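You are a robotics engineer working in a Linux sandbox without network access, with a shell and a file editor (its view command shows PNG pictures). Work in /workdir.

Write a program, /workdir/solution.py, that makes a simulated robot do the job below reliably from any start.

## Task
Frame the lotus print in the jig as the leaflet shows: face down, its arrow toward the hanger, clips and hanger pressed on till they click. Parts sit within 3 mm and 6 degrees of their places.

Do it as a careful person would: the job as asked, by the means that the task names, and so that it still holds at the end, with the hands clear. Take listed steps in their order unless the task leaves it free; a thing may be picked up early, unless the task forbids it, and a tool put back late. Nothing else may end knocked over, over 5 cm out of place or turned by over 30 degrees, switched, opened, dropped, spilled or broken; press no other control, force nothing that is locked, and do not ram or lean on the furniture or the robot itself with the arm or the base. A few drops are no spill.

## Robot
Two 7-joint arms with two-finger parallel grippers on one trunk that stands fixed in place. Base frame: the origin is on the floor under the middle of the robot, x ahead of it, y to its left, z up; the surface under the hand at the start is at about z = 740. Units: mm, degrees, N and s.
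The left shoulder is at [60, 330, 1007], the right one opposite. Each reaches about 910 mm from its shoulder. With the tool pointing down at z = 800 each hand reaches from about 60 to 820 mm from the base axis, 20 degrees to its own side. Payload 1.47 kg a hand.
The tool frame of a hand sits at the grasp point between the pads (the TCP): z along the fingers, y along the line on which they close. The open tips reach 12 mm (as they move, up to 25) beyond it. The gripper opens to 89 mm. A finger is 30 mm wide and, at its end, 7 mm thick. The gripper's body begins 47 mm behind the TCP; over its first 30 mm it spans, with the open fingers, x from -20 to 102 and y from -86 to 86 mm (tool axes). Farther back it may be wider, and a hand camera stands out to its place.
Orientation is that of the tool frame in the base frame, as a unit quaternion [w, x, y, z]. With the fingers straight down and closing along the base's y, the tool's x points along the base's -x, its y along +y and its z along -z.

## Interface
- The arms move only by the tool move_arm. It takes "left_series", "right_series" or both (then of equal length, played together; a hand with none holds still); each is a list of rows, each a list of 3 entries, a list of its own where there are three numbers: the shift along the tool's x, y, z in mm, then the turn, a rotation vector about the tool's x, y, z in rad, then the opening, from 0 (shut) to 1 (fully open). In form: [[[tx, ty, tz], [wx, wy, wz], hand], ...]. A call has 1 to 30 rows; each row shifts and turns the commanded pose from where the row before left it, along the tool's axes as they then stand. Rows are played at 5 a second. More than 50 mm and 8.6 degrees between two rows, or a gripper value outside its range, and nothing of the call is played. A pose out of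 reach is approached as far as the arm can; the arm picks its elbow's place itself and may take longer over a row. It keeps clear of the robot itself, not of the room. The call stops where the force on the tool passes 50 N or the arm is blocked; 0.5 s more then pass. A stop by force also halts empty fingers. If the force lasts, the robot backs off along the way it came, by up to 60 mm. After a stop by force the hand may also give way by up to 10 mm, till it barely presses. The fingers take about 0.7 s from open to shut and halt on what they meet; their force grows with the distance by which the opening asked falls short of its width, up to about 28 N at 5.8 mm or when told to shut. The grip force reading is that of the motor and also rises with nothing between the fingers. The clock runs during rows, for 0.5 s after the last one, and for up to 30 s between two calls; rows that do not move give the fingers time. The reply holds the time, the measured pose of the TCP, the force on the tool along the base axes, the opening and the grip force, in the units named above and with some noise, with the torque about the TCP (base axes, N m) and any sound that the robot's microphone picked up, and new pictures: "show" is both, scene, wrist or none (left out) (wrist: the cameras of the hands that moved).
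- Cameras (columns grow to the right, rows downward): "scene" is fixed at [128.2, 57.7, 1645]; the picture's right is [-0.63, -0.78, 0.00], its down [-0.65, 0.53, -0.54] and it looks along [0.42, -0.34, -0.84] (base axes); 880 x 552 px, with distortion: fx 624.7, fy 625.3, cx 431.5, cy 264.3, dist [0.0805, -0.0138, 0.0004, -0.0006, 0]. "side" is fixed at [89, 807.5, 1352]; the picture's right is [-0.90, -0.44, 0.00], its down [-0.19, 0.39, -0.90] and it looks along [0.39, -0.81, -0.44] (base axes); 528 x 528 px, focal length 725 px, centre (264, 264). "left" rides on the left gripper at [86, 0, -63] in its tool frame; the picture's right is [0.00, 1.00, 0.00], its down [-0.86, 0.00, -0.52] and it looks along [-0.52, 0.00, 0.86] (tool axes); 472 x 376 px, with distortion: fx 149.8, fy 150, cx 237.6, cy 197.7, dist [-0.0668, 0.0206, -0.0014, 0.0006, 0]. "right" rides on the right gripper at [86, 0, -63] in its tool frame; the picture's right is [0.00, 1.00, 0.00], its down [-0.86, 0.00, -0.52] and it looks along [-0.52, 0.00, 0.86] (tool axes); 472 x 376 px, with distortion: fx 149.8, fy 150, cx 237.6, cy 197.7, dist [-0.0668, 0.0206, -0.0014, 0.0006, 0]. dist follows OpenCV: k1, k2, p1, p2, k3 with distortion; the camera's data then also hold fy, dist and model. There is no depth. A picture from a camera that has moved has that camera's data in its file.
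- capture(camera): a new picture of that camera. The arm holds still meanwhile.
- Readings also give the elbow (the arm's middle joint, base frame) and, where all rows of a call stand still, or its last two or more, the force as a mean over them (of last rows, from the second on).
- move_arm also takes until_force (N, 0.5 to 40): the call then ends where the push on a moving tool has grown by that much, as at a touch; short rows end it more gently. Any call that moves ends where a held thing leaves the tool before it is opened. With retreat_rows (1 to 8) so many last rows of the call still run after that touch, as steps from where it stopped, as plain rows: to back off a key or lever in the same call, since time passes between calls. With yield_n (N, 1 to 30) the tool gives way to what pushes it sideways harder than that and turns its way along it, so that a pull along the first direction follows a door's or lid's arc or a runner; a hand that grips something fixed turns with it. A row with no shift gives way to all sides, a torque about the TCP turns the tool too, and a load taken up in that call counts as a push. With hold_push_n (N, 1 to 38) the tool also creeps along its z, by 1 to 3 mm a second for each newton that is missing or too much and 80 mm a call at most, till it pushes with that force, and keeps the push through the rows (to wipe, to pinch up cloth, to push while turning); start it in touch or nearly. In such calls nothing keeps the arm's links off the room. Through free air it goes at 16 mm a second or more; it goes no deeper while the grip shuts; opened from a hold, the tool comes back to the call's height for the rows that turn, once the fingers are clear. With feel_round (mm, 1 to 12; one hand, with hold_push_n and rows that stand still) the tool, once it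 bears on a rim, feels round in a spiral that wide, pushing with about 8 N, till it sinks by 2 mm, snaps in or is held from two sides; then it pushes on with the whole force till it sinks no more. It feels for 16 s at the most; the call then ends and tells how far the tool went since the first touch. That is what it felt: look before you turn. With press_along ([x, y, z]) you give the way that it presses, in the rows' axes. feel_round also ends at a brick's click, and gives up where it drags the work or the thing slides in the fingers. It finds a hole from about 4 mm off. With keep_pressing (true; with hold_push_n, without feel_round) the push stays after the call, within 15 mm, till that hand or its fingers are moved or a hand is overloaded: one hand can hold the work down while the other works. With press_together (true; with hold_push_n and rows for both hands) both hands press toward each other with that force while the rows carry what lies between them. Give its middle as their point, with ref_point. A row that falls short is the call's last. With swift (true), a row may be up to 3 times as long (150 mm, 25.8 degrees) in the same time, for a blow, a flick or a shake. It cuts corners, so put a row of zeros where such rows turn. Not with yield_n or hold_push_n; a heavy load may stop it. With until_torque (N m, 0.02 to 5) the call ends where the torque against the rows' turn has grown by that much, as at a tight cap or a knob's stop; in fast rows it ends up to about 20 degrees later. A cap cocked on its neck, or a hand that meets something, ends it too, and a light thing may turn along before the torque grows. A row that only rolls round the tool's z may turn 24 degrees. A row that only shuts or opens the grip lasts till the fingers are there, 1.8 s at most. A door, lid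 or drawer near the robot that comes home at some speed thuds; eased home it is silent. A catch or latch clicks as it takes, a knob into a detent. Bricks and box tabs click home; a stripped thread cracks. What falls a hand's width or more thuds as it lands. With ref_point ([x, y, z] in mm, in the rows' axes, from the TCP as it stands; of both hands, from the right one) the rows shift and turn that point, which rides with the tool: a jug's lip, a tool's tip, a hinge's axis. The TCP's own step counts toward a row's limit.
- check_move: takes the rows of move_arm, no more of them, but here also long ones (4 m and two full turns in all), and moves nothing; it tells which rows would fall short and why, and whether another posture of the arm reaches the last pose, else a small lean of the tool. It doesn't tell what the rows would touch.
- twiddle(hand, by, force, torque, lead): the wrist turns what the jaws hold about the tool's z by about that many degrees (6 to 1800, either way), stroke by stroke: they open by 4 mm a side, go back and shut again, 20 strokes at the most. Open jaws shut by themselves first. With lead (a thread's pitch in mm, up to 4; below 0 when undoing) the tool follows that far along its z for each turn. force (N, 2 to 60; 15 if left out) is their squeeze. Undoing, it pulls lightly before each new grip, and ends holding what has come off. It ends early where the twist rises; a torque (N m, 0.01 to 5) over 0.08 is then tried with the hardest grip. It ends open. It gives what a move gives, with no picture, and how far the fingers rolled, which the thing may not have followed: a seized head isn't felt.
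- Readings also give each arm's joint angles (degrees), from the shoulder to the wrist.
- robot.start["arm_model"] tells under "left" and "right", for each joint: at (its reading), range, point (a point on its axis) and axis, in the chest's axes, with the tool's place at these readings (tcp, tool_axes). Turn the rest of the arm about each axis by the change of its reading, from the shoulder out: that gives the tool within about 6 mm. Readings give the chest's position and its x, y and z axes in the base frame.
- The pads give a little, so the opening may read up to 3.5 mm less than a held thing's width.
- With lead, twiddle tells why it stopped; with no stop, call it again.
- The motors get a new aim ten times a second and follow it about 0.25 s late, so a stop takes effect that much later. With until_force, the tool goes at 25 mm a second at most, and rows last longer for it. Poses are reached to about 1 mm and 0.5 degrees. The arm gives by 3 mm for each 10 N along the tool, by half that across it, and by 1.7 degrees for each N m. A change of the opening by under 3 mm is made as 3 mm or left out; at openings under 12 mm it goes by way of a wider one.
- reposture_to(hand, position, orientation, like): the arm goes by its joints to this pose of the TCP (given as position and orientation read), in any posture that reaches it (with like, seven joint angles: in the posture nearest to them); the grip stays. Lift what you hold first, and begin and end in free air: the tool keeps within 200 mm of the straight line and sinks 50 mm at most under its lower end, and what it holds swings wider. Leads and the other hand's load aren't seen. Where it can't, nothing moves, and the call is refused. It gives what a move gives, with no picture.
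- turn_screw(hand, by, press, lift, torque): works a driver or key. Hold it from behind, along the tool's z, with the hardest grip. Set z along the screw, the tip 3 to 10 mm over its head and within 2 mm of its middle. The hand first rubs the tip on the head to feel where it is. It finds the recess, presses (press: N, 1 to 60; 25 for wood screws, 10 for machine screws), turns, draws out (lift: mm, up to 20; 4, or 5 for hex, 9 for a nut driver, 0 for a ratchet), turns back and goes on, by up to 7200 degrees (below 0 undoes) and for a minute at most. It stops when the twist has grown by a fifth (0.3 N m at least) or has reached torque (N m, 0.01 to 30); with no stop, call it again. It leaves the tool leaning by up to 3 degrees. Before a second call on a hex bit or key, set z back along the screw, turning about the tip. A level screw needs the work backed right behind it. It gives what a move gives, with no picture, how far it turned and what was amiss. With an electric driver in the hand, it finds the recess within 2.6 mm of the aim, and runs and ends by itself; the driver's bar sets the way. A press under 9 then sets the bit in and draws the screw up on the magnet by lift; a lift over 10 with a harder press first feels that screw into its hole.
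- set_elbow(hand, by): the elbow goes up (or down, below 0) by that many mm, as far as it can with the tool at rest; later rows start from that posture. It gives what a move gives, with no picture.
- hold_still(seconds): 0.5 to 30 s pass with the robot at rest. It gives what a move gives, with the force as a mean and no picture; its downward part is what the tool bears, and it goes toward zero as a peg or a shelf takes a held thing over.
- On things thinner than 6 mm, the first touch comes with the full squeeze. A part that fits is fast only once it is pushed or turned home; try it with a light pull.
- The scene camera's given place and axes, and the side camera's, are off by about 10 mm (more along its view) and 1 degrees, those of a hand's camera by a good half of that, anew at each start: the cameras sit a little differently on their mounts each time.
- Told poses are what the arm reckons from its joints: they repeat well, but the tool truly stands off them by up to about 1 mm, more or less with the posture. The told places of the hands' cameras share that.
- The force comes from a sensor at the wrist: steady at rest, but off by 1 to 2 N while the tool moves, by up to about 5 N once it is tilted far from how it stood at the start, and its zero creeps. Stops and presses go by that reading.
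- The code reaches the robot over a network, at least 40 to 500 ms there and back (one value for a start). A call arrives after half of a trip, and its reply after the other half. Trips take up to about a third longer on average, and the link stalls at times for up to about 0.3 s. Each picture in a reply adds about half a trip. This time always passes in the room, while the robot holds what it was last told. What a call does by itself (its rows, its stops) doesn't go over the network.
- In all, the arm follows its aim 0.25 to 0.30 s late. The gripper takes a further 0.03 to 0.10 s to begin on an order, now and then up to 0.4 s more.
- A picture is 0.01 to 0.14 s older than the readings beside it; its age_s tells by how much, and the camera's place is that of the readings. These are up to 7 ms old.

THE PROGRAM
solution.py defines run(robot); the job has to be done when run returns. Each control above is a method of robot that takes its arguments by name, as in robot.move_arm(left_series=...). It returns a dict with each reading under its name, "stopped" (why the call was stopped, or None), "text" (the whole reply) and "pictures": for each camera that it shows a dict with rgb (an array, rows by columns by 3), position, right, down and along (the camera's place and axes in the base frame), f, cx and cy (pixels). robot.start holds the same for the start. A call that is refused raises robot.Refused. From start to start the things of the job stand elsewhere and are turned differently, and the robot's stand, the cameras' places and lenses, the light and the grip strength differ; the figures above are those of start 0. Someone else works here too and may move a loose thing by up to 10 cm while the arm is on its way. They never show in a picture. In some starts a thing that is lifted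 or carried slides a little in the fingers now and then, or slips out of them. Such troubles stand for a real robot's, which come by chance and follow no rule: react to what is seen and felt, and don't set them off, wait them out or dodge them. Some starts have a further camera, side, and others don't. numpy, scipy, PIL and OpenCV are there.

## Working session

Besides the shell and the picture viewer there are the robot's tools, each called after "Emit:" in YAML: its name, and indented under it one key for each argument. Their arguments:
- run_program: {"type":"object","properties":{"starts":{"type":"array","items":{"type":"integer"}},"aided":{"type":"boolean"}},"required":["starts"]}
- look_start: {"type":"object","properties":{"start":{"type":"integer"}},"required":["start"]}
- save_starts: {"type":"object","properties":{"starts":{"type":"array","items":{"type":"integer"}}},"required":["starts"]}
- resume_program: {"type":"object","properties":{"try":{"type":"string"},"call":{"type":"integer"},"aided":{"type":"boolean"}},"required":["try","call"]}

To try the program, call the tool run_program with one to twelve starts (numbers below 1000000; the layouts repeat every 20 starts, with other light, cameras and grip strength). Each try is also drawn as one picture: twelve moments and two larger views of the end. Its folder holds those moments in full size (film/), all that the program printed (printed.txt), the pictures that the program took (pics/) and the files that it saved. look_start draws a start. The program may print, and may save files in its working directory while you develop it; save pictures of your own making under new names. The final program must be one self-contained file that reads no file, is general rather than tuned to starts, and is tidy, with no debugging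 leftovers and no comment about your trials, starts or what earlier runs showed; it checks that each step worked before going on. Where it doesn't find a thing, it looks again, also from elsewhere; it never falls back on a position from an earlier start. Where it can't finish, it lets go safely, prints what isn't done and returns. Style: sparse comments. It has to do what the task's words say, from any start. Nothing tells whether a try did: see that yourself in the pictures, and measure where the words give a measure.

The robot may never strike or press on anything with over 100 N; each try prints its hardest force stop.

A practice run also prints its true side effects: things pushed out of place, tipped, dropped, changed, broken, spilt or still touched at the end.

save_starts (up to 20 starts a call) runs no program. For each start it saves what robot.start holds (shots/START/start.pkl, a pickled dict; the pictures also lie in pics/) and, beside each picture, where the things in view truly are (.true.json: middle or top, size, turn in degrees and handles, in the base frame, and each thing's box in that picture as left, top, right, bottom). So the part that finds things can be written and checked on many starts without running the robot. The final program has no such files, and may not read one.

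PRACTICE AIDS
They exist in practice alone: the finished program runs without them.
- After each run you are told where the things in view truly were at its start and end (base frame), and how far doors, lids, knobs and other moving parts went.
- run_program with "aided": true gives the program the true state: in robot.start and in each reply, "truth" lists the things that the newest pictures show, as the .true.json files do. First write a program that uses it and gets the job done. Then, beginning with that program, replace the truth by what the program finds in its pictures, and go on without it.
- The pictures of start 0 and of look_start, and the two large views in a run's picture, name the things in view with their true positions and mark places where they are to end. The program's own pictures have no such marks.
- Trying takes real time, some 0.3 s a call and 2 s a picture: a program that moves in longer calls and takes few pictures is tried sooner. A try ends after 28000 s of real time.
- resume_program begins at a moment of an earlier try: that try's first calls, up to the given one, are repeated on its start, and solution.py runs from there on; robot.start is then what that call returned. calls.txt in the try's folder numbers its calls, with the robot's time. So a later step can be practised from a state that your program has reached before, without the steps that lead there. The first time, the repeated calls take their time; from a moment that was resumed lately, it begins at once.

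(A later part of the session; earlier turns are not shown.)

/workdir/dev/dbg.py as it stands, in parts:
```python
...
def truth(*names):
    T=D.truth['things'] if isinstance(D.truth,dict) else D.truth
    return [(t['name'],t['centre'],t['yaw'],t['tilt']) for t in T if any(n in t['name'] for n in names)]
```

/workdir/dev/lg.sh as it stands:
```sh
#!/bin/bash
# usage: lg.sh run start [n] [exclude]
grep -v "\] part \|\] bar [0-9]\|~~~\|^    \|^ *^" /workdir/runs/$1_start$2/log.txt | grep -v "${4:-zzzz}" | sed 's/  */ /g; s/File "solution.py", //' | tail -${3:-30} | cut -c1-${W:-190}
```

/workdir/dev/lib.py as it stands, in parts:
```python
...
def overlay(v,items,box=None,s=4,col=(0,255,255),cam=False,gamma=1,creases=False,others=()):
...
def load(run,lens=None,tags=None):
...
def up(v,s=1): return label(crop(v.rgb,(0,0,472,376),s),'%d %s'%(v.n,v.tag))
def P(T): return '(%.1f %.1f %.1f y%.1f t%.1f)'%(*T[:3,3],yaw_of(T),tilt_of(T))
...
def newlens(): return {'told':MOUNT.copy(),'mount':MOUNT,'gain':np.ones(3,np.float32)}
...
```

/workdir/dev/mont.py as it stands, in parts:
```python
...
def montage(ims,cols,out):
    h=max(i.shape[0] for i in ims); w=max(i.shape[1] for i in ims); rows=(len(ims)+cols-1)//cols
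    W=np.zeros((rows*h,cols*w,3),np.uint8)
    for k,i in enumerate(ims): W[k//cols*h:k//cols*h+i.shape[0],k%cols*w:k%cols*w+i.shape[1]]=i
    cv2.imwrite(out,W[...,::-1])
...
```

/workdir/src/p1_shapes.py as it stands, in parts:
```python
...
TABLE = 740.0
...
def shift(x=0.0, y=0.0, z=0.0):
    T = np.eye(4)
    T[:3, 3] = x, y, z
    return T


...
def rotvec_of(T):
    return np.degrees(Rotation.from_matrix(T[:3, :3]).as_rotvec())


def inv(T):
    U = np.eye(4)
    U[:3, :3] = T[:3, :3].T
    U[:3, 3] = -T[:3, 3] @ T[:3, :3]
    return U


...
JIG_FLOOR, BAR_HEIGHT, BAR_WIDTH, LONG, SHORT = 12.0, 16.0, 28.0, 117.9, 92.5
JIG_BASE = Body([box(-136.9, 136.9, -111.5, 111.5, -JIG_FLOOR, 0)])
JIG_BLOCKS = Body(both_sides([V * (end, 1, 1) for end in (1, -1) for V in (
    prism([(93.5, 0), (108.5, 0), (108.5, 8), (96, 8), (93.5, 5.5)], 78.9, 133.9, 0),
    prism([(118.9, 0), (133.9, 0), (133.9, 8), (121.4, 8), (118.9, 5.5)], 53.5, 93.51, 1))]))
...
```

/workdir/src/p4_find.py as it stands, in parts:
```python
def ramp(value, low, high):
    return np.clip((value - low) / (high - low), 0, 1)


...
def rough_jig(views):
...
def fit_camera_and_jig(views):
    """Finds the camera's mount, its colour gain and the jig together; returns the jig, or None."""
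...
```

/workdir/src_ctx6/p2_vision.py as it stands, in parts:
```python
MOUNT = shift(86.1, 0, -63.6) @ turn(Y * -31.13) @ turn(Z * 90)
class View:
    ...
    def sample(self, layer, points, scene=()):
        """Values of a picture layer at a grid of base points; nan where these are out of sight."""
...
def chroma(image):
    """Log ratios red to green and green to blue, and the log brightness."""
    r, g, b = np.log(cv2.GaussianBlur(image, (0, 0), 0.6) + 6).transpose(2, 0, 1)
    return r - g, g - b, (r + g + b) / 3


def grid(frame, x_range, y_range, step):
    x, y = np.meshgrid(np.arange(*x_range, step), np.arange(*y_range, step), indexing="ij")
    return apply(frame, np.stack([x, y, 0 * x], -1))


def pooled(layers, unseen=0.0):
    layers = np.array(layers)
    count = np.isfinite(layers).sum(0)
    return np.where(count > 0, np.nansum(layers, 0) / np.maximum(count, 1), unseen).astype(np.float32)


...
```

```bash
cd /workdir; sed -n 331,700p src/p7*
```

```text
            if goal is not None and self.feel_in(goal):
                arm.release(7)
                arm.rise(25, 10, settle=0)
                part.T = self.jig @ seen
                return part, seen
        self.set_down()
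        raise Trouble(f"the {kind} does not find its place")

    def align(self, part, seat):
        """Turns a clip or the hanger on its pin till it points the right way; once pressed on, it turns no more."""
        for limit in 2, 2.5, 3, 4:
            T = self.sight_part(part, seat)
            if T is None or np.linalg.norm(T[:3, 3] - Z) > 3:
                raise Lost(part, "is not on its pin")
            if abs(yaw_of(T)) < limit:
                return
            self.twist(part, seat, -yaw_of(T))
        raise Lost(part, "does not turn on its pin")

    def seat_part(self, name):
        arm, (kind, seat) = self.arm, PART_SEATS[name]
        arm.clicked, seen = False, seat
        part = next((part for part in self.loose if part.kind == kind and np.linalg.norm((part.T - self.jig @ seat)[:3, 3]) < 3.5), None)
        if part is None or arm.held:
            part, seen = self.start_part(kind, seat)
        if kind != "key" and not arm.clicked:
            self.align(part, seen)
        height = self.feel_height(apply(seen, (0, 0, HALF_HEIGHT[kind])), above=14)
        log('height', name, height)  #dbg
        if height < 3.5 if kind != "key" else height > 1:
            before = arm.pose[2, 3]
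            arm.push(20 if kind == "key" else 34)
            height += arm.pose[2, 3] - before
        arm.rise(25, 12, settle=0)
        if height > 1.8 and not arm.clicked or height < -4:
            raise Lost(part, "has not gone home")
        self.loose.remove(part)
        self.seated[name] = part, seen
        if kind != "key" and not arm.clicked:
            self.doubts.append(f"the {name} has not clicked")

    def pick_sheet(self, name):
        """Takes a sheet out of the rack, low and leaning toward the jig, round the front of those in between."""
        arm, between = self.arm, [other for other in self.standing if SLOTS[other] > SLOTS[name]]
        flip = self.sight_print() if name == "print" else np.eye(4)
        for other in between:
            if self.standing[other] < self.room[other] - 8:
                self.slide_sheet(other, self.room[other])
        goal = min([-10] + [self.standing[other] - 2 * SHEET_HALF - 14 for other in between])
        sheet = self.draw_sheet(name, goal, -30, 15)
        slid = self.standing.pop(name)
        grip, sheet.in_hand = inv(sheet.in_hand), sheet.in_hand @ flip
        way = [sheet_pose(self.rack, name, slid) @ shift(0, y, z) @ turn(X * -lean) @ grip for y, z, lean in ((0, 26, 5), (10, 32, LEAN))]
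        arm.play(line(arm.pose, way[0], 8) + line(*way, 15))
        if between and slid < goal + 4:
            arm.move(shift(*self.rack[:3, 1] * (SLOTS["mount"] + 10 - SLOTS[name])) @ way[1], 35, 0)

    def sight_print(self):
        """How the print in the rack is turned from face toward the jig and arrow away from the robot."""
        T = sheet_pose(self.rack, "print", self.standing["print"])
        for side in -100, 70, -140:
            views = [self.see(apply(T, (0, side, 0)), 180, 220, 50, 10)]
            for flip, lean in itertools.product(SHEET_FLIPS, (0, 4, -4)):
                if shows_arrow(views, T @ turn(X * lean) @ flip):
                    return flip
        raise Trouble("the print's arrow is not to be seen")

    def landing(self, name, in_hand):
        """The jig's axes, turned so that a sheet's held edge ends toward y; the sheet's half sizes and its tool pose from its foot's corner."""
        tool = lying(name) @ inv(in_hand)
        quarters = round((bearing(-tool[:3, 2]) - 90) / 90)
        size = np.roll([SHEET_HALF, SHEET_HEIGHT / 2], quarters)
        return turn(Z * 90 * quarters), size, inv(turn(Z * 90 * quarters) @ shift(*-size, THICK[name] / 2) @ turn(X * -90)) @ tool

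    def lower_sheet(self, level):
        """Stands the held sheet aslant in the rebate, one corner first, and lets it down on one finger."""
        arm, sheet = self.arm, self.arm.held
        turned, size, grip = self.landing(sheet.kind, sheet.in_hand)
        (wall_x, wall_y), upright = size + 1, np.cos(np.radians(LEAN))
        dip = np.degrees(np.arcsin(21 / (2 * size[0] - 12) / upright))

        def standing(x, y, z, dip):
            return self.jig @ turned @ shift(x, y, z) @ turn(X * -LEAN) @ turn(Y * -dip) @ grip

        def corner():
            return inv(self.jig @ turned) @ arm.pose @ inv(grip)

        # The first sheet's corner comes down inside the lip, on the jig's floor.
        inset, sunk = (13, LIP) if level == LIP else (10, 0)
        x, y = inset - wall_x, inset - wall_y
        self.hover(lambda: standing(x, y, BAR_HEIGHT + 16, dip))
        arm.move(standing(x, y, level + 11, dip), 8, 0)
        arm.touch(standing(x, y, level - sunk - 8, dip), force=1.5, step=1)
        floor = corner()[2, 3] + sunk
        log('sheet corner', sheet.kind, corner()[:3, 3] - (x, y, level - sunk), arm.force, arm.reply['right_moment'])  #dbg
        arm.move(standing(x, y, floor + 2, dip))
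        found = arm.touch(standing(-wall_x - 9, y, floor + 2, dip), force=1.5, step=0.8)
        log('sheet wall', found, corner()[:3, 3] - (-wall_x, y, level), arm.force, arm.reply['right_moment'])  #dbg
        x = corner()[0, 3] + 1.2 - (BAR_HEIGHT - level - 2) / upright * np.tan(np.radians(dip))
        arm.play([standing(x, y, floor + 1.5, angle) for angle in np.linspace(dip, 3.5, 4)[1:]])
        found = arm.play([standing(x, y, floor + 1.5, angle) for angle in np.arange(3, -6, -0.45)], until_force=1.2)
        dip = np.degrees(np.arcsin(corner()[2, 0] / upright)) + 0.6
        log('sheet level', found, dip, corner()[:3, 3] - (-wall_x, y, level), arm.force, arm.reply['right_moment'])  #dbg
        arm.move(standing(x, y, floor + 1.5, dip))
        found = arm.touch(standing(x, -wall_y - 6, floor + 1, dip), force=1.5, step=0.8)
        log('sheet foot', found, corner()[:3, 3] - (-wall_x, -wall_y, level), arm.force, arm.reply['right_moment'])  #dbg
        arm.held = None
        for width in 14, 26, 40:
            arm.jaws(width)
        frame, radius = self.jig @ turned, 2 * size[1] - 15
        tip = min(apply(inv(frame) @ arm.pose, [(0, side * 20, tip_reach(40)) for side in (1, -1)]), key=lambda point: point[2])
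        angles = np.linspace(np.arctan2(tip[2] - level, tip[1] + wall_y), np.arcsin((BAR_HEIGHT + 6.5 - level) / radius), 9)[1:]
        way = [(tip[0], radius * np.cos(a) - wall_y, level + radius * np.sin(a)) for a in angles]
        way += [(tip[0], y, way[-1][2]) for y in np.linspace(way[-1][1], wall_y + 12, 9)[1:]]
        arm.play([shift(*frame[:3, :3] @ (point - tip)) @ arm.pose for point in way], 1)
        arm.rise(30)
        self.seated[sheet.kind] = sheet, shift(z=level) @ lying(sheet.kind)

    def sheet_grip(self, sheet, relief):
        """A way to take a fallen sheet from which it can be laid, or None."""

        def can_lay(in_hand):
            turned, size, grip = self.landing(sheet.kind, in_hand)
            return strain(self.jig @ turned @ shift(*-size, BAR_HEIGHT) @ turn(X * -LEAN) @ grip) < 1

        return next((pair for pair in sheet_grips(sheet, relief, can_lay) if self.arm.is_new(pair[0].tool)), None)

    def scoop_sheet(self, sheet, grip, risen):
        """Puts one finger under a fallen sheet's edge, lifts that till the sheet lies along the pads, and shuts them."""
        arm = self.arm
        arm.travel(grip.tool @ shift(z=-30), self.relief(), grip.opening)
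        arm.failed.append(grip.tool)
        if arm.touch(grip.tool, force=2.5, step=2) and np.linalg.norm((arm.pose - grip.tool)[:3, 3]) > 3:
            raise Lost(sheet, "has something in its way")
        arm.jaws(0)
        log('scoop shut', arm.width, arm.force, arm.reply['right_moment'])  #dbg
        arm.move(risen, 6, 2)
        log('scooped', arm.width, arm.force, arm.reply['right_moment'])  #dbg
        if not grip.width / 3 < arm.width < grip.width + 2:
            arm.jaws(grip.opening)
            raise Lost(sheet, "was missed by the fingers")
        arm.failed.pop()
        self.loose.remove(sheet)
        arm.held, sheet.grip, sheet.in_hand = sheet, grip.width, grip.in_hand
        arm.rise(30, 10)

    def sheet_pushes(self, sheet, relief):
        """Yields pushes, best first, that bring a fallen sheet into the rebate, or else an edge of it over a gap."""
        ground, foot, options = self.ground(), grid(shift(), (-88, 89), (-63, 64), 3.5).reshape(-1, 3), []
        level = sheet.T @ inv(lying(sheet.kind))
        level = level @ turn(X * 180 * (level[2, 2] < 0))
        off = inv(self.jig) @ sheet.T @ inv(lying(sheet.kind))
        for E, half in SHEET_EDGES:
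            way = unit(-(sheet.T @ E)[:3, 2] * (1, 1, 0))
            if abs(off[:2, 3]).max() < 40 and abs(yaw_of(off)) < 15 and off[2, 2] > 0:
                excess = (self.jig[:3, 3] - sheet.middle) @ way + half * abs(off[1, 0])
                options += [(-excess / 100, E, half, excess + 3)] * int(excess > 0.3)
            before = ground.resting(level, foot)
            for distance in range(4, 90, 4):
                T = ground.resting(shift(*way * distance) @ level, foot)
                if T[2, 3] > before[2, 3] + 1.8 or self.is_in_way(T, foot):
                    break
                moved, before = Thing(sheet.kind, sheet.body, T @ inv(level) @ sheet.T), T
                if distance % 12 == 0 and self.sheet_grip(moved, relief):
                    options.append((distance, E, half, distance + 3))
                    break
        for _, E, half, distance in sorted(options, key=lambda item: item[0]):
            push = edge_push(sheet, E, half, distance, relief)
            if push and self.arm.is_new(push[0], 2):
                yield push

    def is_in_way(self, T, points):
        """Whether a standing sheet is in the way of some points."""
        return any(SHEET_ROOM.distance(sheet_pose(self.rack, name, slid), apply(T, points) + 3 * Z).min() < 0 for name, slid in self.standing.items())

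    def push_sheet(self, start, end):
        arm = self.arm
        arm.travel(shift(z=20) @ start, self.relief(), 0)
        arm.failed.append(start)
        arm.touch(shift(z=-1) @ start, force=1.5, step=1.2)
        above = shift(z=arm.pose[2, 3] - start[2, 3] + 0.4)
        if above[2, 3] < 2.5:
            arm.touch(above @ start, above @ end, force=4, step=2)
        log('pushed sheet', P(start), above[2, 3], (arm.pose - end)[:3, 3], arm.force)  #dbg
        arm.move(shift(*2 * unit((start - end)[:3, 3])) @ arm.pose, settle=0)
        arm.rise(30, 10)

    def regain_sheet(self, sheet, level):
        """Gets a fallen sheet back into the hand, unless it can be pushed into the rebate."""
        seat = shift(z=level) @ lying(sheet.kind)
        for _ in range(6):
            if sheet not in self.loose:
                return
            off = apply(inv(self.jig) @ sheet.T, sheet.body.corners) - apply(seat, sheet.body.corners)
            if abs(off).max() < 4.5 and off[:, 2].max() < 3.5:
                self.loose.remove(sheet)
                self.seated[sheet.kind] = sheet, seat
                return
            relief = self.relief(sheet)
            grip = self.sheet_grip(sheet, relief)
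            log('fallen sheet', off.mean(0), grip and (P(grip[0].tool), P(grip[1]), inv(grip[0].in_hand)[:3, 3]))  #dbg
            if grip:
                return self.scoop_sheet(sheet, *grip)
            push = next(self.sheet_pushes(sheet, relief), None)
            if push is None:
                break
            self.push_sheet(*push)
            sheet.T = shift(*(self.arm.pose - push[0])[:2, 3] * 0.8) @ sheet.T
            self.find_sheet(sheet)
        raise Lost(sheet, "cannot be taken up again")

    def lay_sheet(self, name):
        level = LIP + sum(THICK[layer] for layer in LAYERS[:LAYERS.index(name)])
        for sheet in [thing for thing in self.loose if thing.kind == name]:
            self.regain_sheet(sheet, level)
        if name in self.standing:
            self.pick_sheet(name)
        if self.arm.held:
            self.lower_sheet(level)
        sheet, seat = self.seated[name]
        view = self.see(self.jig[:3, 3], 180, 200, 0, 0, 0)
        self.sight_jig(view)
        sheet.T, top = self.jig @ seat, level + THICK[name]
        there = sheet_evidence([view], name, np.array([sheet.T]), 4, ())[0]
        heights = [self.feel_height((end * (REBATE_X - 24), end * (REBATE_Y - 11), top), above=BAR_HEIGHT + 14 - top) for end in (1, -1)]
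        log('sheet heights', name, np.array(heights), there, name == "print" and shows_arrow([view], sheet.T))  #dbg
        if max(heights) > 2.5 or there < 0.4 or name == "print" and not shows_arrow([view], sheet.T):
            del self.seated[name]
            raise Lost(sheet, "does not lie flat in the rebate")

    def recover(self, trouble):
        if not self.arm.held:
            self.arm.move(self.arm.pose @ shift(z=-35), 15)
        if isinstance(trouble, Lost):
            thing = trouble.thing
            if thing.kind in PARTS:
                self.loose.remove(thing)
                self.look_round(thing.middle, thing.kind)
            elif thing.kind in SHEETS:
                self.find_sheet(thing)
            else:
                self.find_fallen_bar(thing)

    def attempt(self, step, *arguments):
        """Does a step, with a few more tries after a trouble; tells whether it is done."""
        trouble = None
        for _ in range(5):
            try:
                if trouble:
                    self.recover(trouble)
                step(*arguments)
                return True
            except Trouble as error:
                trouble = error
                print(*arguments, error)
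                log(traceback.format_exc())  #dbg
        return False

    def survey(self):
        self.arm.park_left()
        self.calibrate()
        self.find_rack()
        self.find_bars()
        self.find_parts()

    def assemble(self):
        """Does the steps in the leaflet's order, as far as they can be done."""
        keys = [name for name, (kind, _) in PART_SEATS.items() if kind == "key"]
        steps = [(self.seat_bar, name) for name in BAR_SEATS] + [(self.seat_part, name) for name in keys]
        steps += [(self.lay_sheet, name) for name in LAYERS] + [(self.find_parts,)] + [(self.seat_part, name) for name in PART_SEATS]
        for step, *name in steps:
            if name and name[0] in self.seated:
                continue
            ckpt(self, name[0] if name else "parts")  #dbg
            if not self.attempt(step, *name):
                self.let_go()
                if step != self.seat_part:
                    return

    def let_go(self):
        """Lays whatever the hand holds on the board."""
        arm = self.arm
        if arm.held:
            T = shift(*self.board[:2, 3] - apply(arm.pose, arm.load().mean(0))[:2]) @ arm.pose
            T = shift(z=12 - self.relief().hand_gap(T, arm.width, 4, arm.load())) @ T
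            arm.travel(T, self.relief())
            arm.touch(shift(z=-25) @ T)
            arm.release(30)
            arm.move(arm.pose @ shift(z=-40), 10)

    def undone(self):
        return [f"the {name} is not in place" for name in (*BAR_SEATS, *LAYERS, *PART_SEATS) if name not in self.seated] + self.doubts


def run(robot):
    job = Job(robot)
    if RESUME: restore(job, RESUME)  #dbg
    try:
        if RESUME: job.survey = lambda: 0  #dbg
        if job.attempt(job.survey):
            job.assemble()
    except Exception as error:
        print("Stopped:", error)
        log(traceback.format_exc())  #dbg
    for last in job.let_go, lambda: job.arm.rise(max(1000 - job.arm.pose[2, 3], 0), 20):
        try:
            last()
        except Trouble as error:
            print(error)
    print("Not done: " + "; ".join(job.undone()) if job.undone() else "The print is framed.")
    job.arm.look(); log('real', time.time() - D.t0, job.undone())  #dbg
```

```bash
cd /workdir; cat dev/dbg.py | head -90; ls runs/018_start28/views | head -40; cat > dev/t60.py <<'E'
from lib import *
ims=[]
vs=load('018_start28')
print([ (v.n,v.tag) for v in vs][:8])
ims+=[up(vs[0]),up(vs[1])]
vs=load('018_start25')
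print([ (v.n,v.tag) for v in vs][-22:])
ims+=[up(v) for v in vs if 'find_jig' in v.tag][:2]
montage(ims,2,'/workdir/v/a.png')
E
cd dev; grep -n "def montage" -A8 mont.py; python3 t60.py
```

```text
import pickle, time, traceback, os
np.set_printoptions(suppress=True, linewidth=200, precision=2)
RESUME=None
class D: tag=''; n=0; calls=0; f=None; t0=time.time(); robot=None; truth={}
def log(*a):
    if D.f is None: D.f=open('log.txt','w')
    print('[c%d p%d]'%(D.calls,D.n),*[round(float(v),2) if isinstance(v,(float,np.floating)) else v for v in a],file=D.f,flush=True)
def P(T): return '(%.1f %.1f %.1f y%.1f t%.1f)'%(*T[:3,3],yaw_of(T),tilt_of(T))
class Spy:
    def __init__(s,robot):
        s._r=robot; s.start=robot.start; s.Refused=robot.Refused; D.cf=open('moves.txt','w')
    def __getattr__(s,name):
        f=getattr(s._r,name)
        def g(**kw):
            t=time.time(); D.calls+=1; r=f(**kw)
            if 'right_position' in r:
                o={k:v for k,v in kw.items() if not k.endswith('series')}
                extra={k:v for k,v in r.items() if not k.startswith(('left','right','chest')) and k not in('text','pictures','truth','stopped','time_s')}
                print(D.calls,name,len(kw.get('right_series',[])),o,'t',r['time_s'],r['right_position'],'w',r['right_grip_width'],r['right_finger_force'],'F',r['right_ft_force'],'M',r['right_moment'],'J',np.round(r['right_joint angles']).astype(int),'E',np.round(r['right_elbow']).astype(int),'STOP '+str(r['stopped']) if r['stopped'] else '',extra or '','%.1fs'%(time.time()-t),file=D.cf,flush=True)
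            if D.calls==3 or 'click' in r.get('text','') or kw.get('feel_round'): print('   TEXT',[l for l in r['text'].splitlines() if not l.startswith(('left','right','chest','truth'))][:6] if D.calls>3 else '',file=D.cf,flush=True)
            if r.get('truth'): D.truth=r['truth']
            return r
        return g
_vi=View.__init__
def _view_init(self,picture,reading,width,lens):
    _vi(self,picture,reading,width,lens); self.n=D.n
    os.makedirs('views',exist_ok=True); pickle.dump((dict(picture),width,D.tag,D.truth,reading,_state()),open('views/%03d.pkl'%D.n,'wb')); D.n+=1
View.__init__=_view_init

D.job=None
def _state():
    j=D.job
    if j is None: return None
    f=lambda t:(t.kind,t.T.copy(),None if t.in_hand is None else t.in_hand.copy())
    import inspect
    return dict(jig=j.jig,rack=j.rack,board=j.board,lens=dict(j.arm.lens),standing=dict(j.standing),room=dict(j.room),loose=[f(t) for t in j.loose],seated={k:(t.kind,s) for k,(t,s) in j.seated.items()},held=f(j.arm.held) if j.arm.held else None,stack=[q.function for q in inspect.stack(0)[2:9]][::-1])
_ji=Bench.__init__
def _job_init(self,robot):
    cv2.setNumThreads(1); _ji(self,Spy(robot)); D.job=self
Bench.__init__=_job_init

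_play=Arm.play
def _play2(self,poses,settle=0,look=False,**o):
    poses=list(poses); r=_play(self,poses,settle,look,**o)
    if poses and not self.reply['stopped']: print('   ERR',D.calls,settle,(self.pose-poses[-1])[:3,3].round(2),rotvec_of(inv(poses[-1])@self.pose).round(2),file=D.cf)
    return r
Arm.play=_play2
def ckpt(job,name):
    st=_state(); st['calls']=D.calls+getattr(D,'base',0); st['asked']=job.arm.asked
    os.makedirs('ckpt',exist_ok=True); pickle.dump(st,open('ckpt/%s.pkl'%name.replace(' ','_'),'wb')); log('CKPT',name,st['calls'])
def _thing(k,T=None,ih=None):
    t=Thing(k,PARTS[k] if k in PARTS else SHEETS[k] if k in SHEETS else BARS[LONG if k=='long bar' else SHORT],T); t.in_hand=ih; return t
def restore(job,path):
    st=pickle.load(open(path,'rb')); job.jig,job.rack,job.board,job.standing=st['jig'],st['rack'],st['board'],st['standing']
    job.room={k:min(v,88) for k,v in st['room'].items()}; job.arm.lens.update(st['lens']); job.loose=[_thing(*a) for a in st['loose']]; job.seated={k:(_thing(kind,job.jig@s),s) for k,(kind,s) in st['seated'].items()}
    job.arm.asked=st['asked']; D.base=st['calls']
def truth(*names):
    T=D.truth['things'] if isinstance(D.truth,dict) else D.truth
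    return [(t['name'],t['centre'],t['yaw'],t['tilt']) for t in T if any(n in t['name'] for n in names)]
000.pkl
001.pkl
002.pkl
003.pkl
004.pkl
005.pkl
006.pkl
007.pkl
008.pkl
009.pkl
010.pkl
011.pkl
012.pkl
013.pkl
014.pkl
015.pkl
016.pkl
017.pkl
018.pkl
019.pkl
020.pkl
021.pkl
022.pkl
023.pkl
024.pkl
025.pkl
026.pkl
027.pkl
028.pkl
029.pkl
030.pkl
031.pkl
032.pkl
033.pkl
034.pkl
035.pkl
036.pkl
037.pkl
038.pkl
039.pkl
2:def montage(ims,cols,out):
3-    h=max(i.shape[0] for i in ims); w=max(i.shape[1] for i in ims); rows=(len(ims)+cols-1)//cols
4-    W=np.zeros((rows*h,cols*w,3),np.uint8)
5-    for k,i in enumerate(ims): W[k//cols*h:k//cols*h+i.shape[0],k%cols*w:k%cols*w+i.shape[1]]=i
6-    cv2.imwrite(out,W[...,::-1])
7-def crop(rgb,box,s,flip=True):
8-    x0,y0,x1,y1=box; a=rgb[y0:y1,x0:x1]
9-    a=cv2.resize(a,None,fx=s,fy=s,interpolation=cv2.INTER_CUBIC)
10-    return np.ascontiguousarray(a[::-1,::-1]) if flip else a
[(0, 'see/travel/_play4/_play2'), (1, 'see/travel/_play4/_play2'), (2, 'see/travel/_play4/_play2'), (3, 'see/travel/_play4/_play2'), (4, 'see/travel/_play4/_play2'), (5, 'see/travel/_play4/_play2'), (6, 'see/travel/_play4/_play2'), (7, 'see/travel/_play4/_play2')]
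[(18, 'pick_bar/travel/_play4/_play2'), (19, 'hover/travel/_play4/_play2'), (20, 'see/travel/_play4/_play2'), (21, 'see/travel/_play4/_play2'), (22, 'see/travel/_play4/_play2'), (23, 'hover/travel/_play4/_play2'), (24, 'see/travel/_play4/_play2'), (25, 'see/travel/_play4/_play2'), (26, 'see/travel/_play4/_play2'), (27, 'hover/travel/_play4/_play2'), (28, 'see/travel/_play4/_play2'), (29, 'see/travel/_play4/_play2'), (30, 'see/travel/_play4/_play2'), (31, 'hover/travel/_play4/_play2'), (32, 'see/travel/_play4/_play2'), (33, 'see/travel/_play4/_play2'), (34, 'see/travel/_play4/_play2'), (35, 'hover/travel/_play4/_play2'), (36, 'see/travel/_play4/_play2'), (37, 'see/travel/_play4/_play2'), (38, 'see/travel/_play4/_play2'), (39, '_run_code/<module>/run/run')]
```

```bash
cd /workdir/dev; cat > t60.py <<'E'
from lib import *
ims=[]
vs=load('018_start28')
ims+=[up(vs[0]),up(vs[1]),up(vs[2])]
vs=load('018_start25')
ims+=[up(v) for v in vs[19:22]]
montage(ims,3,'/workdir/v/a.png')
E
python3 t60.py; ./lg.sh 018 28 14
```

```text
[c136 p120] calibrate [-5.22 -5.03 3.33 0.91 -0.18 -0.02 1.78 0.7 -1.7 -0. -0. -0.86] [0.45 0.43 0.92 0. ]
[c136 p120] calibrate [-5.28 -5.36 3.52 0.7 -0.15 -0.02 -1.52 0.65 -1.72 0. -0. -0.39] [0.41 0.39 0.92 0. ]
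[c136 p120] calibrate [-4.46 -5.3 3.42 0.72 -0.57 0.01 -0.66 -0.96 0.25 -0. -0. -0.76] [0.38 0.44 0.93 0. ]
[c136 p120] calibrate [-4.57 -5.66 3.59 0.52 -0.5 0.04 -1.29 0.47 -0.5 -0. -0.01 -1.44] [0.41 0.46 0.92 0. ]
[c136 p120] calibrate [-3.96 -5.53 3.46 0.59 -0.79 0.1 -0.02 0.45 -0.31 0. 0. -1.95] [0.41 0.46 0.91 0. ]
[c136 p120] calibrate [-4.65 -5.22 3.39 0.78 -0.47 0.01 -0.62 -0.38 -1.63 0. 0. -1.14] [0.42 0.4 0.93 0. ]
[c136 p120] calibrate [-5.64 -4.87 3.28 1. 0.02 -0.06 0.86 1.62 -1.88 0. 0. -1.32] [0.41 0.41 0.91 0. ]
[c136 p120] Traceback (most recent call last):
 line 2099, in attempt
 line 2109, in survey
 line 1356, in calibrate
<run_path>.Trouble: the jig is not to be found

[c138 p121] real 521.65 ['the right bar is not in place', 'the left bar is not in place', 'the near bar is not in place', 'the far bar is not in place', 'the pane is not in place', 'the moun
```

View /workdir/v/a.png

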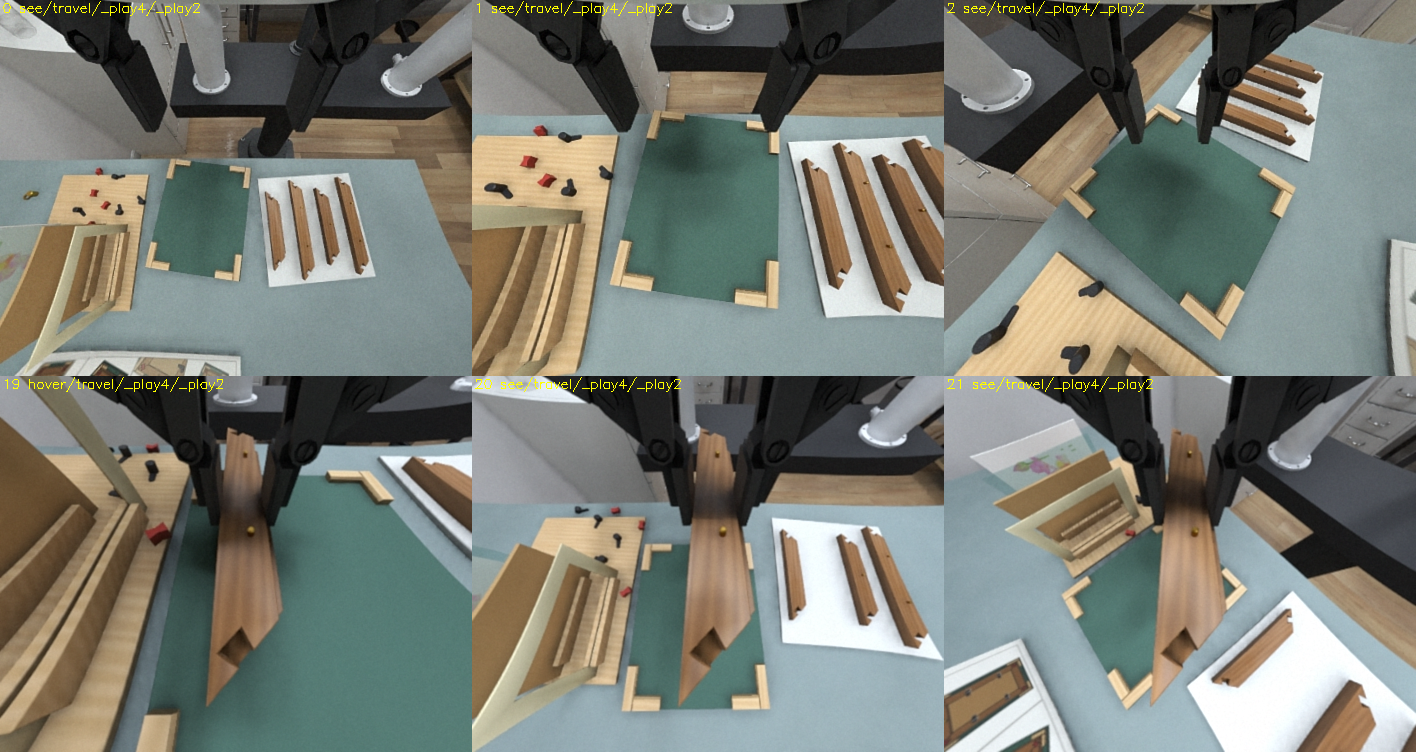

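```bash
cd /workdir/dev; cat > t60.py <<'E'
from lib import *
vs=load('018_start28',lens=newlens())
V=vs[1:6]
for v in vs[:7]: print(v.n,P(v.tool),v.width,[(t['centre'],t['yaw'],t['tilt'],t.get('size')) for t in (v.truth['things'] if isinstance(v.truth,dict) else v.truth) if 'jig' in t['name']])
j=fit_camera_and_jig(V)
r=rough_jig(V); print(P(r))
ims=[overlay(v,[(JIG_BASE,r),(JIG_BLOCKS,r)],s=1.4 if 0 else 1) for v in V]
print(V[0].lens, V[0].K, V[0].dist)
for v in V: print((inv(v.reading)@v.told)[:3,3], rotvec_of(inv(MOUNT)@inv(v.reading)@v.told))
montage(ims,3,'/workdir/v/a.png')
E
python3 t60.py
```

```text
0 (443.6 -259.7 1056.8 y0.0 t165.0) 88.7 [([504.0, -335.0, 750.0], 83.0, 0, [223.0, 274.0, 20.0])]
1 (468.2 -341.1 898.5 y0.1 t165.1) 88.7 [([504.0, -335.0, 750.0], 83.0, 0, [223.0, 274.0, 20.0])]
2 (484.1 -322.4 894.6 y-60.0 t170.3) 40.0 [([504.0, -335.0, 750.0], 83.0, 0, [223.0, 274.0, 20.0])]
3 (512.2 -304.5 865.8 y-115.0 t175.3) 88.7 [([504.0, -335.0, 750.0], 83.0, 0, [223.0, 274.0, 20.0])]
4 (473.8 -357.4 828.5 y35.3 t179.8) 16.4 [([504.0, -335.0, 750.0], 83.0, 0, [223.0, 274.0, 20.0])]
5 (494.6 -387.7 848.9 y89.9 t179.8) 88.7 [([504.0, -335.0, 750.0], 83.0, 0, [223.0, 274.0, 20.0])]
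6 (444.2 -100.3 1056.9 y0.4 t165.3) 88.7 [([504.0, -335.0, 750.0], 83.0, 0, [223.0, 274.0, 20.0])]
calibrate [-4.97 -5.21  3.4   0.8  -0.28  0.04 -0.41 -0.07 -1.29 -0.    0.   -1.03] [0.41 0.4  0.9  0.  ]
calibrate [-4.54 -5.24  3.35  0.78 -0.51  0.04 -1.12 -1.2  -2.14 -0.   -0.   -1.49] [0.41 0.45 0.91 0.  ]
calibrate [-4.82 -5.27  3.39  0.76 -0.37  0.03 -1.52  0.87 -0.06  0.    0.   -1.22] [0.42 0.41 0.9  0.  ]
calibrate [-4.89 -4.96  3.22  0.95 -0.33  0.02 -0.58  0.46 -1.53 -0.    0.   -0.8 ] [0.35 0.4  0.9  0.  ]
calibrate [-4.26 -5.13  3.27  0.83 -0.66  0.05 -2.13 -1.03 -0.57 -0.    0.   -0.9 ] [0.42 0.43 0.91 0.  ]
calibrate [-4.82 -5.34  3.45  0.72 -0.33  0.08 -1.04  0.07 -0.62 -0.   -0.   -1.41] [0.41 0.45 0.91 0.  ]
calibrate [-4.45 -5.31  3.41  0.74 -0.53  0.09  0.11  0.02 -0.87  0.   -0.   -1.37] [0.43 0.41 0.91 0.  ]
calibrate [-4.95 -5.77  3.68  0.45 -0.26  0.08 -1.32 -0.15 -0.69  0.    0.    0.09] [0.4  0.42 0.9  0.  ]
calibrate [-5.05 -5.18  3.38  0.82 -0.24  0.02  0.95  0.33 -2.18 -0.    0.   -0.77] [0.44 0.45 0.91 0.  ]
(502.5 -335.0 752.0 y1.0 t0.0)
{'told': array([[  0.  ,  -0.86,  -0.52,  86.18],
       [  1.  ,   0.  ,   0.  ,  -0.12],
       [  0.  ,  -0.52,   0.86, -63.69],
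       [  0.  ,   0.  ,   0.  ,   1.  ]]), 'mount': array([[  0.  ,  -0.86,  -0.52,  91.44],
       [  1.  ,   0.  ,   0.  ,  -5.6 ],
       [  0.  ,  -0.52,   0.86, -58.51],
       [  0.  ,   0.  ,   0.  ,   1.  ]]), 'gain': array([1., 1., 1.], dtype=float32)} [[149.8   0.  237.6]
 [  0.  150.  197.7]
 [  0.    0.    1. ]] [-0.07  0.02 -0.    0.    0.  ]
[ 86.59  -0.25 -63.83] [-0.01  0.07 -0.06]
[ 85.83  -0.27 -63.65] [-0.01  0.05 -0.04]
[ 85.47  -0.03 -63.78] [ 0.1   0.07 -0.06]
[ 86.47  -0.22 -63.31] [-0.12  0.03 -0.05]
[ 86.53   0.16 -63.87] [ 0.04  0.02 -0.1 ]
```

View /workdir/v/a.png

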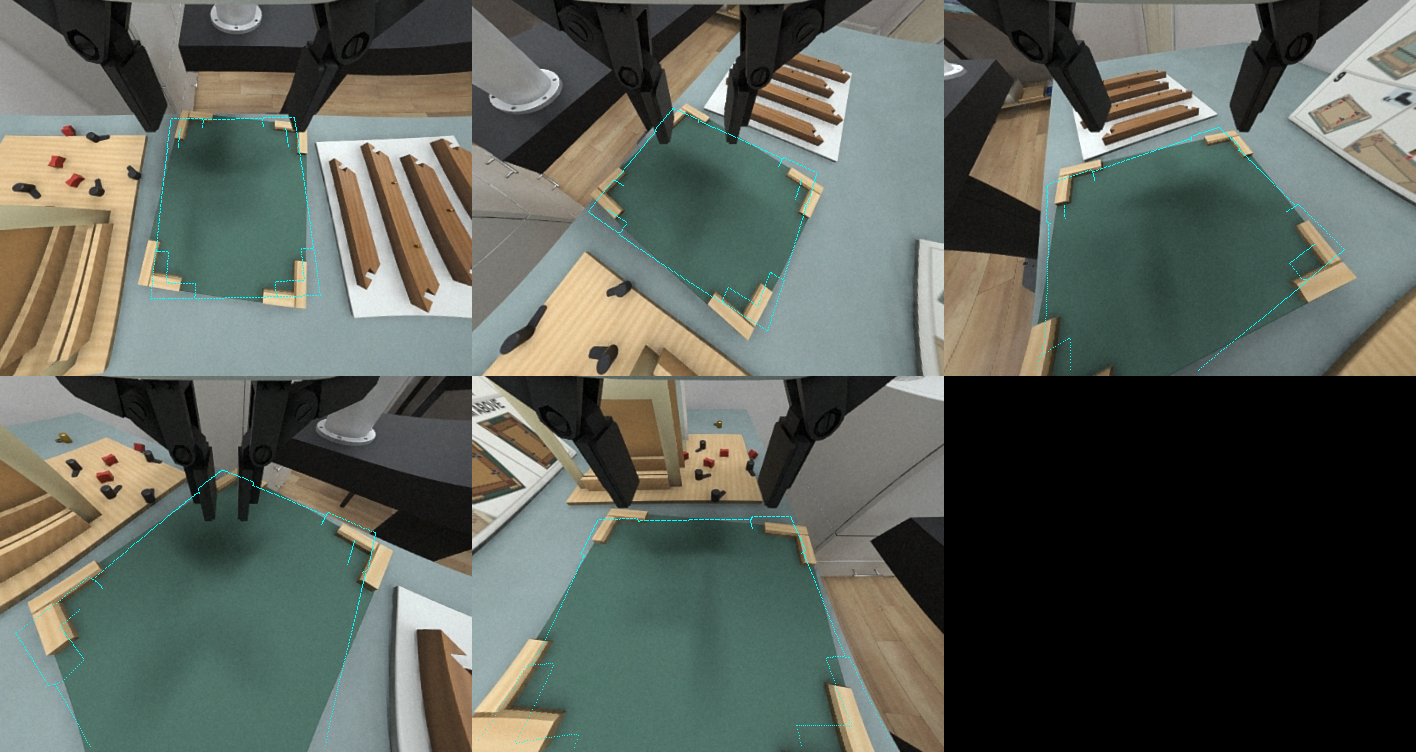

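```bash
cd /workdir/dev; ls ../runs | tr '\n' ' ' | cut -c1-1800; cat > t60.py <<'E'
from lib import *
ims=[]
for run in ('018_start28','018_start25','018_start21','018_start33'):
    vs=load(run,lens=newlens())
    V=vs[1:6]
    points = grid(shift(z=TABLE + JIG_FLOOR / 2), (220, 860), (-620, 140), 2.5)
    a = pooled([view.sample(chroma(view.image)[0], points) for view in V], np.nan)
    print(np.nanpercentile(a,(2,5,10,15,20,25,30,35,50,70)))
    ims.append(cv2.applyColorMap((np.nan_to_num(ramp(a,-0.7,0.3),nan=1)*255).astype(np.uint8),cv2.COLORMAP_JET))
montage(ims,4,'/workdir/v/a.png')
E
python3 t60.py
```

```text
002_start1 003_start1 004_start1 005_start2 006_start0 006_start8 007_start10 007_start11 007_start12 007_start13 007_start15 007_start16 007_start3 007_start4 007_start5 007_start6 007_start7 007_start9 008_start0 008_start4 008_start7 009_start0 009_start3 009_start4 009_start5 009_start6 009_start7 010_start0 010_start4 010_start6 010_start7 011_start4 012_start10 012_start24 012_start30 012_start4 012_start44 012_start50 013_start24 014_start24 015_start24 016_start30 017_start24 018_start20 018_start21 018_start23 018_start25 018_start26 018_start27 018_start28 018_start32 018_start33 018_start37 018_start38 018_start39 
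[-0.33 -0.33 -0.32 -0.13 -0.12 -0.12 -0.11 -0.11 -0.02  0.1 ]
[-0.34 -0.34 -0.33 -0.2  -0.13 -0.13 -0.13 -0.12 -0.03  0.08]
[-0.36 -0.36 -0.35 -0.15 -0.15 -0.15 -0.15 -0.14 -0.04  0.05]
[-0.27 -0.27 -0.26 -0.07 -0.06 -0.06 -0.06 -0.05  0.04  0.14]
```

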